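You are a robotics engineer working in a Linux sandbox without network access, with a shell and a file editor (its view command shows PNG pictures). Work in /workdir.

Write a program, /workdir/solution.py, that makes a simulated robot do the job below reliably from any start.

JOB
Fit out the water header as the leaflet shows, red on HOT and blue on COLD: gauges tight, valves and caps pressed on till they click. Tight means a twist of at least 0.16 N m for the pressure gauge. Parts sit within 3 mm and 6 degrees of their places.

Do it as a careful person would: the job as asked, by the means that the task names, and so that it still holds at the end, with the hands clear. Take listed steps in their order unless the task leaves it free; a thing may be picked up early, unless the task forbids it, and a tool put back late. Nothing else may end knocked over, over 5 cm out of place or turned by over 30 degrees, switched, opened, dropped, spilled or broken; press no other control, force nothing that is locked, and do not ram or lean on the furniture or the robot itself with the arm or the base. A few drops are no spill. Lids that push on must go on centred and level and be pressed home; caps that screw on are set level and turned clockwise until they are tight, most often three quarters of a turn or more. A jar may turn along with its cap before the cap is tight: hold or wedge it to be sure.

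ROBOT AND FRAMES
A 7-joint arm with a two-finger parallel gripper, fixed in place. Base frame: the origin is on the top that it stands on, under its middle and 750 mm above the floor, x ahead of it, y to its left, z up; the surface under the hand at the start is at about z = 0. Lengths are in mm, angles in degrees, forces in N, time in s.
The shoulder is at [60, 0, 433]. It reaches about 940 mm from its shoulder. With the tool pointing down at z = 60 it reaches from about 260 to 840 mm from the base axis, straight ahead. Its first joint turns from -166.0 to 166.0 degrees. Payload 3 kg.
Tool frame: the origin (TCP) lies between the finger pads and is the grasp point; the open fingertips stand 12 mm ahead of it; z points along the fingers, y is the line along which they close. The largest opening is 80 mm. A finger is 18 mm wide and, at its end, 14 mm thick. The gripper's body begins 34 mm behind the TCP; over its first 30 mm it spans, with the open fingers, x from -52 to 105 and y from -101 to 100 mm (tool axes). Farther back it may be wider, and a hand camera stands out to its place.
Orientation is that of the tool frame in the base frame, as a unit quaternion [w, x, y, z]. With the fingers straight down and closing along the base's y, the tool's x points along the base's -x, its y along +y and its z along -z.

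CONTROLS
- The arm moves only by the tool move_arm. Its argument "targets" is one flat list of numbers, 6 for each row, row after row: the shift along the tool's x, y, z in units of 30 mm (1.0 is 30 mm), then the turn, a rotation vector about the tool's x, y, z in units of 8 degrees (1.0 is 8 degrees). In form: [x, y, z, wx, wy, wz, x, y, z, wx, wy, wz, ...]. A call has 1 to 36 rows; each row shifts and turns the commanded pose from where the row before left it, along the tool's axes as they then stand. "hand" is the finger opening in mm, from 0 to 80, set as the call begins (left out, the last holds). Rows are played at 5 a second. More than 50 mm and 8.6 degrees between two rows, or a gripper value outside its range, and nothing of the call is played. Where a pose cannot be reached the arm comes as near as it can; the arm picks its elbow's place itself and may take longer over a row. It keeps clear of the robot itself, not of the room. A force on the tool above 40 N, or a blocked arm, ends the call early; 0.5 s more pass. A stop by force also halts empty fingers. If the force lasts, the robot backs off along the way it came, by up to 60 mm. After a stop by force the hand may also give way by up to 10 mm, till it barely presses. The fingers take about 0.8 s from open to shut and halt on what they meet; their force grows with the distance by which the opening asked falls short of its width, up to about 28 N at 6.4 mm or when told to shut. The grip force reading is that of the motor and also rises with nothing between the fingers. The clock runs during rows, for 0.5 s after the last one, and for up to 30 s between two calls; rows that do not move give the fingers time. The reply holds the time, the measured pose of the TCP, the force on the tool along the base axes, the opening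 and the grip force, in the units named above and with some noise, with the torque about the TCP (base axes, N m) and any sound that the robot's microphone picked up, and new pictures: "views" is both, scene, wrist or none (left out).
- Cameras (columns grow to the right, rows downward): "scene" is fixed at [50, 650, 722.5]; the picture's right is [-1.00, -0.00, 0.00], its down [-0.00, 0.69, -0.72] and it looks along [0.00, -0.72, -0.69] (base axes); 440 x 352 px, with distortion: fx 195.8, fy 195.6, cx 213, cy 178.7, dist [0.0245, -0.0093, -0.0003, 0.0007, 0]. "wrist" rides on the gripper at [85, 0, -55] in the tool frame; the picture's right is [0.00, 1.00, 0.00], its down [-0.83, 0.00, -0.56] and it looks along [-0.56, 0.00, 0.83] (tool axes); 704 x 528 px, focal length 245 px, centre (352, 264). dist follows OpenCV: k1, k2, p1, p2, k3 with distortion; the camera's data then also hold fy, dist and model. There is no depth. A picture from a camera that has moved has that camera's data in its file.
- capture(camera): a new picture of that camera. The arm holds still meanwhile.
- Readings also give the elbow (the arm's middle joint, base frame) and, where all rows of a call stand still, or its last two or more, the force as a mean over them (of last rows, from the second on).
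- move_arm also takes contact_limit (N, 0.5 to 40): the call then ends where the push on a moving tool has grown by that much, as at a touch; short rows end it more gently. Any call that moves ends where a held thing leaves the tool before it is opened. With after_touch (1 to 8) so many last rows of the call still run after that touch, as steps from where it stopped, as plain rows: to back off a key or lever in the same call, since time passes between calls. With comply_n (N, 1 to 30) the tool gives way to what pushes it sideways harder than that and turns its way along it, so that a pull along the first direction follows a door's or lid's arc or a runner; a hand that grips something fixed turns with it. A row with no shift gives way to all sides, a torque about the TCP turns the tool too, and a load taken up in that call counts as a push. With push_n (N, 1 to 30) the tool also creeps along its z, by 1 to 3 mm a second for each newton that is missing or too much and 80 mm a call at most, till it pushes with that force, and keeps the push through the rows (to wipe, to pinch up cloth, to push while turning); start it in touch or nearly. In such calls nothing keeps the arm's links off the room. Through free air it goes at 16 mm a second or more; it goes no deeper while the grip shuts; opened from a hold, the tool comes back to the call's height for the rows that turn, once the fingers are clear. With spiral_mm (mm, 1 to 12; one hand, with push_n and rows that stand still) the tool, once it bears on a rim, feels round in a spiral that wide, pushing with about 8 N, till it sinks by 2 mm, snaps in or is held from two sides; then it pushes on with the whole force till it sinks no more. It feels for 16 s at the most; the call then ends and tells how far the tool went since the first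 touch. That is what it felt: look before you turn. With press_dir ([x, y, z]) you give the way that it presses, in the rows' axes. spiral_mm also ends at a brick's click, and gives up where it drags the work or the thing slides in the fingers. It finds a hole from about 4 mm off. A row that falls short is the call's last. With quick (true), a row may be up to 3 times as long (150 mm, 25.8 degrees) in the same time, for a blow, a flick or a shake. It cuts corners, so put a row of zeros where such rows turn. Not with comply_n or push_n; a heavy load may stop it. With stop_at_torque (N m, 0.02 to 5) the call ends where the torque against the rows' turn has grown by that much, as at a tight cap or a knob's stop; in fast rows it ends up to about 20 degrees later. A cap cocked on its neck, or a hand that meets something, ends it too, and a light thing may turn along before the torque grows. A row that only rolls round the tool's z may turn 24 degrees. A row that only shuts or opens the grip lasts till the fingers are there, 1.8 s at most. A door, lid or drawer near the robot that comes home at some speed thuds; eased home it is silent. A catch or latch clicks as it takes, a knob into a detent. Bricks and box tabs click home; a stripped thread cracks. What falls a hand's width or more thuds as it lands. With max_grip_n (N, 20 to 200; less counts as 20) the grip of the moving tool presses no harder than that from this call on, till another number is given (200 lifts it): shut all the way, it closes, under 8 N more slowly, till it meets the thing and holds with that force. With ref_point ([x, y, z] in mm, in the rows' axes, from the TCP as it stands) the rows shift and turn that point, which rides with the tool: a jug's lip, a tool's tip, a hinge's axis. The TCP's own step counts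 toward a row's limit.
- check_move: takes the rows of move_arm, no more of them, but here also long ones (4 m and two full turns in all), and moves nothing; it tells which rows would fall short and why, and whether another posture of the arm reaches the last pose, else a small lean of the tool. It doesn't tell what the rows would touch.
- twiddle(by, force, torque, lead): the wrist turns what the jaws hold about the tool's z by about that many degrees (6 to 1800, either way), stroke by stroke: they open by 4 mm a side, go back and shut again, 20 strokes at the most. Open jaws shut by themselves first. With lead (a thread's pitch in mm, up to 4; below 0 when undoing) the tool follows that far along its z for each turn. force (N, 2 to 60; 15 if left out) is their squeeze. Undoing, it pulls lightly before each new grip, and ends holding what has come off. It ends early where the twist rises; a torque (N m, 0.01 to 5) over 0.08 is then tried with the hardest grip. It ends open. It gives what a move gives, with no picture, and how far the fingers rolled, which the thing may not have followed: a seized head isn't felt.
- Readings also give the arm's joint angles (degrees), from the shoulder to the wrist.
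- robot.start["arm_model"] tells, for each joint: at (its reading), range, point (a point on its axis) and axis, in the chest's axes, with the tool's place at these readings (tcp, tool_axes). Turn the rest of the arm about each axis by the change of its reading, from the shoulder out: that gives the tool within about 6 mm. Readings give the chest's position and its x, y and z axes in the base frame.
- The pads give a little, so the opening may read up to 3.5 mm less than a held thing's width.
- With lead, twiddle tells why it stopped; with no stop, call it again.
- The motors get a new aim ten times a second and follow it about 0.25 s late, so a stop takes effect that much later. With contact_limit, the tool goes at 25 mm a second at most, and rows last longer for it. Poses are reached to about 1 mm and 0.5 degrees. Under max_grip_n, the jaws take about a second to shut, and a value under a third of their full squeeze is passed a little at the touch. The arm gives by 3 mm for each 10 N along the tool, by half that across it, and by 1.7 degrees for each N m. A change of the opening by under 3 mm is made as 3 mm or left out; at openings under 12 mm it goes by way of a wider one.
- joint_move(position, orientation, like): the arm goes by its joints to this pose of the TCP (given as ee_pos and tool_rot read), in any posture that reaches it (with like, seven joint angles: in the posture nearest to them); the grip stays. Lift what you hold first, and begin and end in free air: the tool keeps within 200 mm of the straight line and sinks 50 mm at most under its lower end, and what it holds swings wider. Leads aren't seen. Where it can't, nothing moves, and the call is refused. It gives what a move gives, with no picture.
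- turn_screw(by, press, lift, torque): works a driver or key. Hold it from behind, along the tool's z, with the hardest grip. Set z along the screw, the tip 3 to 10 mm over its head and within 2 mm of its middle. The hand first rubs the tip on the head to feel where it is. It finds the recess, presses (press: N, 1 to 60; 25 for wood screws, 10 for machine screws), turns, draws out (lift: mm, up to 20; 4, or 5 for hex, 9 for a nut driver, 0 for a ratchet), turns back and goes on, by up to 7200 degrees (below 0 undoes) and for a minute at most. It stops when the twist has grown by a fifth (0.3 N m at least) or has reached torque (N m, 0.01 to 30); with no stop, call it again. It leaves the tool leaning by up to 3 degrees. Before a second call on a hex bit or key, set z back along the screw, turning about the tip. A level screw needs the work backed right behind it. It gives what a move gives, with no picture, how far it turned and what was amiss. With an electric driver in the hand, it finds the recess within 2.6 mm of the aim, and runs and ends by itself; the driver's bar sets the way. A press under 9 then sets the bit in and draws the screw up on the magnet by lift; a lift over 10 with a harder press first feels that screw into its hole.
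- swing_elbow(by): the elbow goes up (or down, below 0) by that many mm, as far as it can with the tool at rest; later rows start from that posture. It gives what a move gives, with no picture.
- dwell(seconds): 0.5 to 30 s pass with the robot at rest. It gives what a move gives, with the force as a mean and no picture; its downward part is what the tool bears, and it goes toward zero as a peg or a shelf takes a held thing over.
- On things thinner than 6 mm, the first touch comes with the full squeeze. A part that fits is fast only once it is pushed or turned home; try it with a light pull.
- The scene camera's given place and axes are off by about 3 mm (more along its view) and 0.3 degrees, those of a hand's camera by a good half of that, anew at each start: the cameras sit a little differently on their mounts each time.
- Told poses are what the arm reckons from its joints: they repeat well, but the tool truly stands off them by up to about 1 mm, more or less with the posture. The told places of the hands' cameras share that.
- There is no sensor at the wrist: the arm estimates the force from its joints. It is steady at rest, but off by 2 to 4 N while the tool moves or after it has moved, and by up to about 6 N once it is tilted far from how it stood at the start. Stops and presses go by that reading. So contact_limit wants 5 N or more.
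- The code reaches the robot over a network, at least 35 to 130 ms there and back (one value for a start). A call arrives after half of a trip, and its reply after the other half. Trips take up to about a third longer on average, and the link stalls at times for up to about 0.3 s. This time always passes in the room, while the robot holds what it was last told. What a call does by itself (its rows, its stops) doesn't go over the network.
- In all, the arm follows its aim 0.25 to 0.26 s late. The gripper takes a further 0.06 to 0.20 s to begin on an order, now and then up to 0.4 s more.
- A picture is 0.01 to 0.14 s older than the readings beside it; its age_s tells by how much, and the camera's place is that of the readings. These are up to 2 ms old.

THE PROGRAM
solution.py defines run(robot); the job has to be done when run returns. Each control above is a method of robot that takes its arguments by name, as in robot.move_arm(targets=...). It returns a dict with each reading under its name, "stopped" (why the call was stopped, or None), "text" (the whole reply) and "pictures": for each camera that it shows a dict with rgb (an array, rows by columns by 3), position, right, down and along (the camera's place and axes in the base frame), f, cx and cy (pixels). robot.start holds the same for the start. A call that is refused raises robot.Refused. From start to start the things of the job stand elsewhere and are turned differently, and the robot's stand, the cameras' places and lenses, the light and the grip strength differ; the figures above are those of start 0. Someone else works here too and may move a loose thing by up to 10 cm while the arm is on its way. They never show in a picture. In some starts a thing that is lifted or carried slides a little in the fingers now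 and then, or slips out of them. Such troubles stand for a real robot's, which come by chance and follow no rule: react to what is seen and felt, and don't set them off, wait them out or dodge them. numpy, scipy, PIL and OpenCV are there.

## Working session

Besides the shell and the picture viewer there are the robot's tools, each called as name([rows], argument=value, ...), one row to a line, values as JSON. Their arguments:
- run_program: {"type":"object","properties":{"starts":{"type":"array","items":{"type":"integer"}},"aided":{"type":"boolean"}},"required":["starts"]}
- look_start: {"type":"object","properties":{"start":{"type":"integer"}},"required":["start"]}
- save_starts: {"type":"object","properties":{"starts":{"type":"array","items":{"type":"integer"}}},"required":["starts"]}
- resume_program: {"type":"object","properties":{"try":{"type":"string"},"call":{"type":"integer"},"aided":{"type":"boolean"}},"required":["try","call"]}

Start 0 reads:
time_s: 0.0
ee_pos: [331.7, -296.8, 336.1]
tool_rot: [0.0, 0.0, 1.0, 0.0]
wrist_force: [0.0, 0.0, 0.0]
wrist_torque: [0.0, 0.0, 0.0]
finger_gap: 80.0
finger_force: 0.1
joint angles: [-46.7, -17.0, -0.8, 152.5, -0.3, 44.5, -47.3]
elbow: [50.1, 8.8, 759.1]
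chest position: [-0.0, -0.2, 433.0]
chest axes: [[1.0, 0.0002, 0.0], [-0.0002, 1.0, 0.0], [0.0, 0.0, 1.0]]
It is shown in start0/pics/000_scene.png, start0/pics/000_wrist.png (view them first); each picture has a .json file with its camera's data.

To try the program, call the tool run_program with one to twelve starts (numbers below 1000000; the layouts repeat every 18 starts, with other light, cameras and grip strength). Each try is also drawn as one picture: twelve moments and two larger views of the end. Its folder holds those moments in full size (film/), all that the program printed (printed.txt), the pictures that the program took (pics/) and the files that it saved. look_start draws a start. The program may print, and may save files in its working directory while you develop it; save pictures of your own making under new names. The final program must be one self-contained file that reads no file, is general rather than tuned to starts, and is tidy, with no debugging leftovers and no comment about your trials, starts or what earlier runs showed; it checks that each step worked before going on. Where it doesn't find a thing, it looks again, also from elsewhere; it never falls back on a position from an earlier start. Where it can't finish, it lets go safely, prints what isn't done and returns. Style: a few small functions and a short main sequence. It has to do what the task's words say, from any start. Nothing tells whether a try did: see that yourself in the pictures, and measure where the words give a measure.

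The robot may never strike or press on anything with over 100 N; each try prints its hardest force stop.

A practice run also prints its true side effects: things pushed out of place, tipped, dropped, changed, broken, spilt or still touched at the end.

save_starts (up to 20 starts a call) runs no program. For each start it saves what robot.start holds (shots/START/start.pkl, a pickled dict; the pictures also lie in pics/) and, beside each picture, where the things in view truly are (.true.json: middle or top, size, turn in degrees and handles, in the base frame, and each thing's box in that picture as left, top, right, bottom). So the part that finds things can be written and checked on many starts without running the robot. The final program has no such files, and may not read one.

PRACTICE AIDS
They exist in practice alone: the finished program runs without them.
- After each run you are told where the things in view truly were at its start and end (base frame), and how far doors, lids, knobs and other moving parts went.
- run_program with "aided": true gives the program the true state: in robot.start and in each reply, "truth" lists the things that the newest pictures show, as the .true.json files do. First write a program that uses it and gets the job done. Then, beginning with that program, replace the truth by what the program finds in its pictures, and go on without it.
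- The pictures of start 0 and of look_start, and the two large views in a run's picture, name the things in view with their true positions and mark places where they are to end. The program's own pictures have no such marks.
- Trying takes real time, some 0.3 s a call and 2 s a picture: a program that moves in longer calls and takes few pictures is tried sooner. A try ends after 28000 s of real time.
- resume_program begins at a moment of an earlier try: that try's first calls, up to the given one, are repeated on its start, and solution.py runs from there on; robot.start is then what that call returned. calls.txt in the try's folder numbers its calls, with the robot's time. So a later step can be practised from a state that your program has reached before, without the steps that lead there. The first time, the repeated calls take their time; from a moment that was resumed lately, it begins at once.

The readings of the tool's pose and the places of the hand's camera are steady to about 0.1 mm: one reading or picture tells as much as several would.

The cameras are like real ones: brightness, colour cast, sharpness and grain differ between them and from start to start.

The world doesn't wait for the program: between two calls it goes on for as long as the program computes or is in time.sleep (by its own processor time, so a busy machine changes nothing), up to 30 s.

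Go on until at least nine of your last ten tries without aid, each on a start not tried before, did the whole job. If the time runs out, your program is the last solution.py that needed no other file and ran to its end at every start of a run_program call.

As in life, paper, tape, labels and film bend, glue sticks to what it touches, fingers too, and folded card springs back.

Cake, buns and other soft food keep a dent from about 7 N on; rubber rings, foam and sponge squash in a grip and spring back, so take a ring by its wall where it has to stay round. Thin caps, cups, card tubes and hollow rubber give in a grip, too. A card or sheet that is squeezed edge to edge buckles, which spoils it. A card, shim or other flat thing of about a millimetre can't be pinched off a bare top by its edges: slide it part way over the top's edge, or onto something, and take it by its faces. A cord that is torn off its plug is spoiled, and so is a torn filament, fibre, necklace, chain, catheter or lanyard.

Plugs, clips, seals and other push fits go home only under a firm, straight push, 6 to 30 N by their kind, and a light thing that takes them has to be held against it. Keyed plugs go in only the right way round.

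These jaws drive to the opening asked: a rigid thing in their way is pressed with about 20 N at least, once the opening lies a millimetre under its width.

```bash
cd /workdir; ls -laR . | head -50; cat start0/pics/*.json; nproc; free -g; python3 -c "import cv2, scipy, numpy; print(cv2.__version__, scipy.__version__, numpy.__version__)"; pip list 2>/dev/null
```

```text
.:
total 16
drwxr-xr-x  4 agent agent 4096 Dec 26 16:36 .
drwxr-xr-x 22 root  root  4096 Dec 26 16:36 ..
drwxr-xr-x  2 agent agent 4096 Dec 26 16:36 pics
drwxr-xr-x  3 agent agent 4096 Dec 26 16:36 start0

./pics:
total 8
drwxr-xr-x 2 agent agent 4096 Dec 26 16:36 .
drwxr-xr-x 4 agent agent 4096 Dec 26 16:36 ..

./start0:
total 12
drwxr-xr-x 3 agent agent 4096 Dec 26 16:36 .
drwxr-xr-x 4 agent agent 4096 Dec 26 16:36 ..
drwxr-xr-x 2 agent agent 4096 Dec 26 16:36 pics

./start0/pics:
total 792
drwxr-xr-x 2 agent agent   4096 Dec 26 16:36 .
drwxr-xr-x 3 agent agent   4096 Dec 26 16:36 ..
-rw-r--r-- 1 agent agent    271 Jan  1  1970 000_scene.json
-rw-r--r-- 1 agent agent 249634 Jan  1  1970 000_scene.png
-rw-r--r-- 1 agent agent    191 Jan  1  1970 000_wrist.json
-rw-r--r-- 1 agent agent 544128 Jan  1  1970 000_wrist.png
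{"position": [50.0, 650.0, 722.5], "right": [-1.0, -0.0022, 0.0], "down": [-0.0015, 0.6942, -0.7198], "along": [0.0016, -0.7198, -0.6942], "f": 195.8, "cx": 213.0, "cy": 178.7, "fy": 195.6, "dist": [0.0245, -0.0093, -0.0003, 0.0007, 0], "model": "radial", "age_s": 0.019}{"position": [247.2, -296.7, 391.3], "right": [0.0012, 1.0, 0.001], "down": [0.8269, -0.0016, 0.5624], "along": [0.5624, 0.0001, -0.8269], "f": 245.1, "cx": 352.0, "cy": 264.0, "age_s": 0.04}2
               total        used        free      shared  buff/cache   available
Mem:               3           0           3           0           0           3
Swap:              0           0           0
4.12.0 1.16.1 2.3.5
```

View /workdir/start0/pics/000_scene.png

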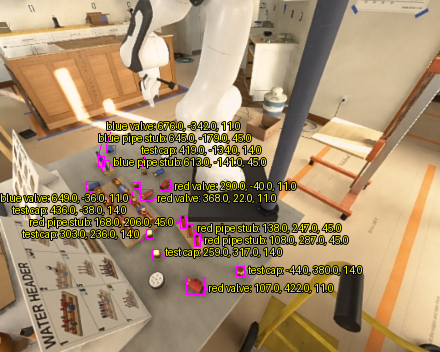

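View /workdir/start0/pics/000_wrist.png

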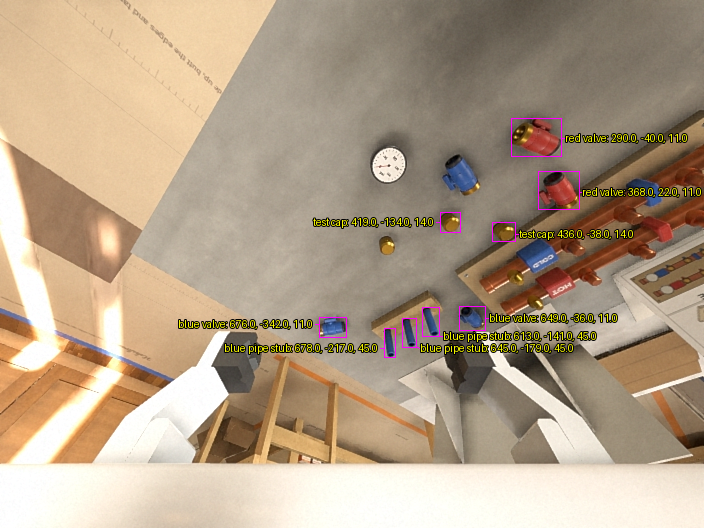

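save_starts(starts=[0,1,2,3,4,5,6,7,8,9,10,11,12,13,14,15,16,17])

```text
shots/0: start.pkl, pics/000_scene.true.json, pics/000_wrist.true.json
shots/1: start.pkl, pics/000_scene.true.json, pics/000_wrist.true.json
shots/2: start.pkl, pics/000_scene.true.json, pics/000_wrist.true.json
shots/3: start.pkl, pics/000_scene.true.json, pics/000_wrist.true.json
shots/4: start.pkl, pics/000_scene.true.json, pics/000_wrist.true.json
shots/5: start.pkl, pics/000_scene.true.json, pics/000_wrist.true.json
shots/6: start.pkl, pics/000_scene.true.json, pics/000_wrist.true.json
shots/7: start.pkl, pics/000_scene.true.json, pics/000_wrist.true.json
shots/8: start.pkl, pics/000_scene.true.json, pics/000_wrist.true.json
shots/9: start.pkl, pics/000_scene.true.json, pics/000_wrist.true.json
shots/10: start.pkl, pics/000_scene.true.json, pics/000_wrist.true.json
shots/11: start.pkl, pics/000_scene.true.json, pics/000_wrist.true.json
shots/12: start.pkl, pics/000_scene.true.json, pics/000_wrist.true.json
shots/13: start.pkl, pics/000_scene.true.json, pics/000_wrist.true.json
shots/14: start.pkl, pics/000_scene.true.json, pics/000_wrist.true.json
shots/15: start.pkl, pics/000_scene.true.json, pics/000_wrist.true.json
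shots/16: start.pkl, pics/000_scene.true.json, pics/000_wrist.true.json
shots/17: start.pkl, pics/000_scene.true.json, pics/000_wrist.true.json
```

look_start(start=1)

```text
time_s: 0.0
ee_pos: [381.6, 380.1, 319.3]
tool_rot: [0.0, 0.0, 1.0, 0.0]
wrist_force: [0.0, 0.0, 0.0]
wrist_torque: [0.0, 0.0, 0.0]
finger_gap: 80.0
finger_force: 0.1
joint angles: [49.5, 0.6, 0.2, 136.0, 0.0, 43.4, 49.8]
elbow: [115.0, 64.8, 748.1]
chest position: [-0.0, 0.0, 433.0]
chest axes: [[1.0, 0.0002, 0.0], [-0.0002, 1.0, 0.0], [0.0, 0.0, 1.0]]
pictures: runs/002_start1/pics/000_scene.png, runs/002_start1/pics/000_wrist.png
```

```bash
cd /workdir; ls shots/0 shots/0/pics; cat shots/0/pics/000_scene.true.json; echo; cat shots/0/pics/000_wrist.true.json; python3 -c "
import pickle
s=pickle.load(open('shots/0/start.pkl','rb'))
for k,v in s.items():
    if k!='pictures': print(k, v)
for k,v in s['pictures'].items():
    print(k,{a:(b if a!='rgb' else b.shape) for a,b in v.items()})
"
```

```text
shots/0:
pics
start.pkl

shots/0/pics:
000_scene.json
000_scene.png
000_scene.true.json
000_wrist.json
000_wrist.png
000_wrist.true.json
{"time_s": 0.0, "things": [{"name": "red pipe stub", "centre": [168.0, 206.0, 45.0], "size": [16.0, 16.0, 80.0], "yaw": -54.0, "tilt": 0, "foot_top_z": [5.0, 85.0], "box": [180, 215, 186, 228]}, {"name": "red pipe stub", "centre": [138.0, 247.0, 45.0], "size": [16.0, 16.0, 80.0], "yaw": -54.0, "tilt": 0, "foot_top_z": [5.0, 85.0], "box": [187, 224, 193, 237]}, {"name": "red pipe stub", "centre": [108.0, 287.0, 45.0], "size": [16.0, 16.0, 80.0], "yaw": -54.0, "tilt": 0, "foot_top_z": [5.0, 85.0], "box": [194, 234, 200, 246]}, {"name": "blue pipe stub", "centre": [613.0, -141.0, 45.0], "size": [16.0, 16.0, 80.0], "yaw": -49.0, "tilt": 0, "foot_top_z": [5.0, 85.0],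 "box": [102, 160, 109, 171]}, {"name": "blue pipe stub", "centre": [645.0, -179.0, 45.0], "size": [16.0, 16.0, 80.0], "yaw": -49.0, "tilt": 0, "foot_top_z": [5.0, 85.0], "box": [98, 156, 104, 166]}, {"name": "blue pipe stub", "centre": [678.0, -217.0, 45.0], "size": [16.0, 16.0, 80.0], "yaw": -49.0, "tilt": 0, "foot_top_z": [5.0, 85.0]}, {"name": "red valve", "centre": [290.0, -40.0, 11.0], "size": [28.0, 38.0, 57.0], "yaw": 161.0, "tilt": 90, "foot_top_z": [-9.0, 32.0], "box": [159, 179, 170, 190]}, {"name": "test cap", "centre": [-44.0, 380.0, 14.0], "size": [26.0, 25.0, 27.0], "yaw": -163.0, "tilt": 0, "foot_top_z": [0.0, 27.0], "box": [236, 266, 244, 276]}, {"name": "red valve", "centre": [368.0, 22.0, 11.0], "size": [28.0, 38.0, 57.0], "yaw": -43.0, "tilt": 90, "foot_top_z": [-9.0, 32.0], "box": [140, 189, 153, 200]}, {"name": "test cap", "centre": [303.0, 236.0, 14.0], "size": [26.0, 25.0, 27.0], "yaw": 136.0, "tilt": 0, "foot_top_z": [0.0, 27.0], "box": [146, 229, 153, 238]}, {"name": "red valve", "centre": [107.0, 422.0, 11.0], "size": [28.0, 38.0, 57.0], "yaw": -120.0, "tilt": 90, "foot_top_z": [-9.0, 32.0], "box": [186, 277, 204, 294]}, {"name": "test cap", "centre": [259.0, 317.0, 14.0], "size": [26.0, 25.0, 27.0], "yaw": -18.0, "tilt": 0, "foot_top_z": [0.0, 27.0], "box": [152, 249, 161, 259]}, {"name": "blue valve", "centre": [649.0, -36.0, 11.0], "size": [28.0, 38.0, 57.0], "yaw": -48.0, "tilt": 90, "foot_top_z": [-9.0, 32.0], "box": [86, 181, 101, 191]}, {"name": "test cap", "centre": [419.0, -134.0, 14.0], "size": [26.0, 25.0, 27.0], "yaw": 32.0, "tilt": 0, "foot_top_z": [0.0, 27.0], "box": [141, 169, 147, 175]}, {"name": "blue valve", "centre": [676.0, -342.0, 11.0], "size": [28.0, 38.0, 57.0], "yaw": -168.0, "tilt": 90, "foot_top_z": [-9.0, 32.0], "box":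 [106, 145, 115, 153]}, {"name": "test cap", "centre": [436.0, -38.0, 14.0], "size": [26.0, 25.0, 27.0], "yaw": -14.0, "tilt": 0, "foot_top_z": [0.0, 27.0], "box": [133, 182, 140, 188]}]}
{"time_s": 0.0, "things": [{"name": "red pipe stub", "centre": [168.0, 206.0, 45.0], "size": [16.0, 16.0, 80.0], "yaw": -54.0, "tilt": 0, "foot_top_z": [5.0, 85.0]}, {"name": "red pipe stub", "centre": [138.0, 247.0, 45.0], "size": [16.0, 16.0, 80.0], "yaw": -54.0, "tilt": 0, "foot_top_z": [5.0, 85.0]}, {"name": "red pipe stub", "centre": [108.0, 287.0, 45.0], "size": [16.0, 16.0, 80.0], "yaw": -54.0, "tilt": 0, "foot_top_z": [5.0, 85.0]}, {"name": "blue pipe stub", "centre": [613.0, -141.0, 45.0], "size": [16.0, 16.0, 80.0], "yaw": -49.0, "tilt": 0, "foot_top_z": [5.0, 85.0], "box": [422, 307, 439, 336]}, {"name": "blue pipe stub", "centre": [645.0, -179.0, 45.0], "size": [16.0, 16.0, 80.0], "yaw": -49.0, "tilt": 0, "foot_top_z": [5.0, 85.0], "box": [402, 318, 416, 347]}, {"name": "blue pipe stub", "centre": [678.0, -217.0, 45.0], "size": [16.0, 16.0, 80.0], "yaw": -49.0, "tilt": 0, "foot_top_z": [5.0, 85.0], "box": [384, 328, 395, 357]}, {"name": "red valve", "centre": [290.0, -40.0, 11.0], "size": [28.0, 38.0, 57.0], "yaw": 161.0, "tilt": 90, "foot_top_z": [-9.0, 32.0], "box": [511, 118, 561, 156]}, {"name": "test cap", "centre": [-44.0, 380.0, 14.0], "size": [26.0, 25.0, 27.0], "yaw": -163.0, "tilt": 0, "foot_top_z": [0.0, 27.0]}, {"name": "red valve", "centre": [368.0, 22.0, 11.0], "size": [28.0, 38.0, 57.0], "yaw": -43.0, "tilt": 90, "foot_top_z": [-9.0, 32.0], "box": [538, 171, 579, 209]}, {"name": "test cap", "centre": [303.0, 236.0, 14.0], "size": [26.0, 25.0, 27.0], "yaw": 136.0, "tilt": 0, "foot_top_z": [0.0, 27.0]}, {"name": "red valve", "centre": [107.0, 422.0, 11.0], "size":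 [28.0, 38.0, 57.0], "yaw": -120.0, "tilt": 90, "foot_top_z": [-9.0, 32.0]}, {"name": "test cap", "centre": [259.0, 317.0, 14.0], "size": [26.0, 25.0, 27.0], "yaw": -18.0, "tilt": 0, "foot_top_z": [0.0, 27.0]}, {"name": "blue valve", "centre": [649.0, -36.0, 11.0], "size": [28.0, 38.0, 57.0], "yaw": -48.0, "tilt": 90, "foot_top_z": [-9.0, 32.0], "box": [459, 306, 485, 330]}, {"name": "test cap", "centre": [419.0, -134.0, 14.0], "size": [26.0, 25.0, 27.0], "yaw": 32.0, "tilt": 0, "foot_top_z": [0.0, 27.0], "box": [440, 212, 460, 232]}, {"name": "blue valve", "centre": [676.0, -342.0, 11.0], "size": [28.0, 38.0, 57.0], "yaw": -168.0, "tilt": 90, "foot_top_z": [-9.0, 32.0], "box": [319, 317, 346, 337]}, {"name": "test cap", "centre": [436.0, -38.0, 14.0], "size": [26.0, 25.0, 27.0], "yaw": -14.0, "tilt": 0, "foot_top_z": [0.0, 27.0], "box": [492, 222, 515, 241]}]}stopped None
text time_s: 0.0
ee_pos: [331.7, -296.8, 336.1]
tool_rot: [0.0, 0.0, 1.0, 0.0]
wrist_force: [0.0, 0.0, 0.0]
wrist_torque: [0.0, 0.0, 0.0]
finger_gap: 80.0
finger_force: 0.1
joint angles: [-46.7, -17.0, -0.8, 152.5, -0.3, 44.5, -47.3]
elbow: [50.1, 8.8, 759.1]
chest position: [-0.0, -0.2, 433.0]
chest axes: [[1.0, 0.0002, 0.0], [-0.0002, 1.0, 0.0], [0.0, 0.0, 1.0]]
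time_s 0.0
ee_pos [331.7, -296.8, 336.1]
tool_rot [0.0, 0.0, 1.0, 0.0]
wrist_force [0.0, 0.0, 0.0]
wrist_torque [0.0, 0.0, 0.0]
finger_gap 80.0
finger_force 0.1
joint angles [-46.7, -17.0, -0.8, 152.5, -0.3, 44.5, -47.3]
elbow [50.1, 8.8, 759.1]
chest position [-0.0, -0.2, 433.0]
chest axes [[1.0, 0.0002, 0.0], [-0.0002, 1.0, 0.0], [0.0, 0.0, 1.0]]
arm_model {'at': [-46.73, -17.02, -0.84, 152.54, -0.35, 44.51, -47.3], 'range': [[-164.0, 164.0], [-99.0, 99.0], [-164.0, 164.0], [6.0, 174.0], [-164.0, 164.0], [-33.0, 179.0], [-209.0, 119.0]], 'point': [[60.0, 0.0, 0.0], [60.0, 0.0, 0.0], [-3.4, 67.4, 302.2], [49.8, 9.1, 326.3], [271.9, -232.2, 110.2], [271.9, -232.2, 110.2], [331.6, -296.8, 3.2]], 'axis': [[0.0, 0.0, 1.0], [0.7281, 0.6855, 0.0], [-0.2007, 0.2132, 0.9562], [0.7376, 0.6753, 0.0043], [0.4754, -0.5148, -0.7134], [0.7346, 0.6785, 0.0], [-0.0003, 0.0003, -1.0]], 'slides': [False, False, False, False, False, False, False], 'tcp': [331.5, -296.7, -96.8], 'tool_axes': [[-1.0, -0.0004, 0.0003], [-0.0004, 1.0, 0.0003], [-0.0003, 0.0003, -1.0]]}
scene {'position': array([ 50. , 650. , 722.5]), 'right': array([-1.    , -0.0022,  0.    ]), 'down': array([-0.0015,  0.6942, -0.7198]), 'along': array([ 0.0016, -0.7198, -0.6942]), 'f': 195.8, 'cx': 213.0, 'cy': 178.7, 'fy': 195.6, 'dist': array([ 0.0245, -0.0093, -0.0003,  0.0007,  0.    ]), 'model': 'radial', 'age_s': 0.019, 'rgb': (352, 440, 3)}
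wrist {'position': array([ 247.2, -296.7,  391.3]), 'right': array([0.0012, 1.    , 0.001 ]), 'down': array([ 0.8269, -0.0016,  0.5624]), 'along': array([ 5.624e-01,  1.000e-04, -8.269e-01]), 'f': 245.1, 'cx': 352.0, 'cy': 264.0, 'age_s': 0.04, 'rgb': (528, 704, 3)}
```

View /workdir/runs/002_start1/pics/000_scene.png

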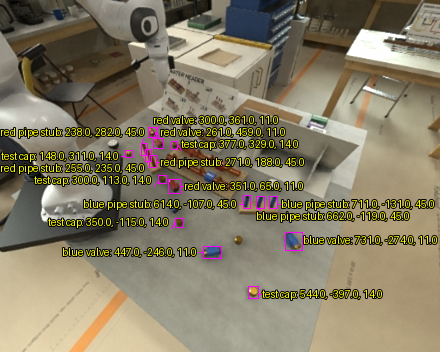

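View /workdir/runs/002_start1/pics/000_wrist.png

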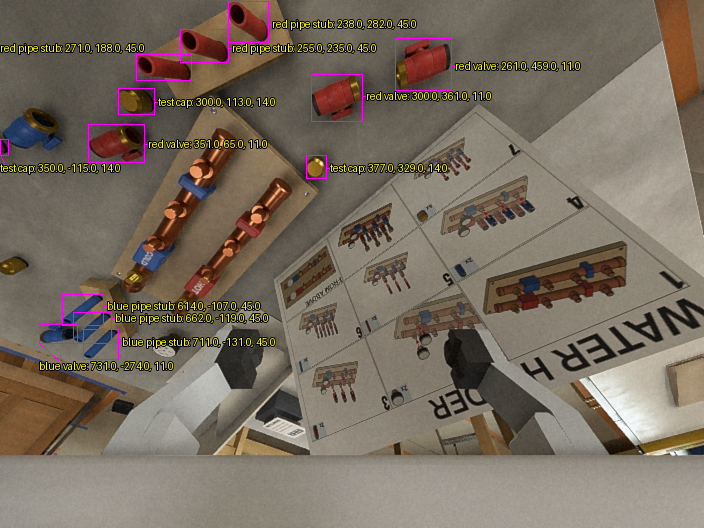

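```bash
cd /workdir; mkdir -p dev view; cat > dev/mont.py <<'E'
import pickle,cv2,numpy as np
for g in range(3):
    ims=[];ws=[]
    for i in range(g*6,g*6+6):
        s=pickle.load(open(f'shots/{i}/start.pkl','rb'))
        a=cv2.resize(s['pictures']['scene']['rgb'][:,:,::-1],(660,528),interpolation=cv2.INTER_CUBIC).copy()
        cv2.putText(a,str(i),(10,30),0,1,(0,0,255),2); ims.append(a)
        b=s['pictures']['wrist']['rgb'][:,:,::-1].copy();cv2.putText(b,str(i),(10,30),0,1,(0,0,255),2); ws.append(b)
        print(i,s['ee_pos'],s['pictures']['scene']['position'],s['pictures']['scene']['rgb'].shape,s['pictures']['scene']['f'],s['pictures']['wrist']['rgb'].shape,s['pictures']['wrist']['f'],s['chest position'], s['pictures']['wrist'].get('dist'))
    cv2.imwrite(f'view/scenes{g}.png',np.vstack([np.hstack(ims[:3]),np.hstack(ims[3:])]))
    cv2.imwrite(f'view/wrists{g}.png',np.vstack([np.hstack(ws[:3]),np.hstack(ws[3:])]))
E
python3 dev/mont.py
```

```text
0 [331.7, -296.8, 336.1] [ 50.  650.  722.5] (352, 440, 3) 195.8 (528, 704, 3) 245.1 [-0.0, -0.2, 433.0] None
1 [381.6, 380.1, 319.3] [ 400.  -500.   722.6] (352, 440, 3) 206.0 (528, 704, 3) 245.1 [-0.0, 0.0, 433.0] None
2 [480.1, -70.0, 354.0] [400.  500.  722.5] (352, 440, 3) 194.6 (528, 704, 3) 245.1 [-0.1, -0.0, 433.2] None
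3 [366.5, 331.0, 367.2] [400.  650.  722.5] (352, 440, 3) 178.5 (528, 704, 3) 245.1 [-0.0, 0.0, 432.8] None
4 [289.1, 273.6, 356.6] [ 400.  -500.   722.5] (352, 440, 3) 194.1 (528, 704, 3) 245.1 [0.1, -0.1, 433.0] None
5 [481.3, -62.7, 314.7] [ 50.  500.  562.6] (352, 440, 3) 159.1 (528, 704, 3) 245.1 [0.1, 0.0, 432.9] None
6 [396.9, 291.9, 268.2] [ 400.  -500.   722.6] (352, 440, 3) 208.0 (528, 704, 3) 245.1 [0.1, 0.1, 433.0] None
7 [222.1, -378.6, 275.9] [ 400.  -650.   562.5] (352, 440, 3) 180.9 (528, 704, 3) 245.1 [-0.3, 0.0, 432.8] None
8 [538.8, 33.9, 322.4] [  50.  -650.   722.5] (352, 440, 3) 216.5 (528, 704, 3) 245.1 [-0.1, -0.1, 433.0] None
9 [478.3, -132.0, 306.0] [220.  500.  562.5] (352, 440, 3) 182.1 (528, 704, 3) 245.1 [0.0, 0.1, 433.0] None
10 [453.9, -324.7, 319.2] [  50.  -500.   722.5] (352, 440, 3) 182.4 (528, 704, 3) 245.1 [0.2, 0.1, 433.0] None
11 [464.1, -141.5, 298.2] [400.  650.  722.5] (352, 440, 3) 179.6 (528, 704, 3) 245.1 [-0.1, -0.0, 433.0] None
12 [442.2, -198.6, 324.9] [  50.  -500.   722.5] (352, 440, 3) 181.3 (528, 704, 3) 245.1 [0.1, 0.1, 433.0] None
13 [331.6, -277.5, 284.4] [400.  650.  562.6] (352, 440, 3) 214.9 (528, 704, 3) 245.1 [0.1, -0.1, 433.3] None
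14 [335.6, 299.3, 366.5] [ 220.  -650.   722.6] (352, 440, 3) 227.7 (528, 704, 3) 245.1 [0.0, -0.1, 432.9] None
15 [229.2, -406.1, 314.5] [ 400.  -650.   722.5] (352, 440, 3) 175.9 (528, 704, 3) 245.1 [0.1, 0.1, 432.9] None
16 [423.5, 298.5, 364.4] [ 400.  -500.   722.6] (352, 440, 3) 181.4 (528, 704, 3) 245.1 [0.1, -0.1, 432.8] None
17 [484.5, -26.1, 349.1] [ 220.  -500.   722.6] (352, 440, 3) 199.4 (528, 704, 3) 245.1 [0.1, -0.0, 432.9] None
```

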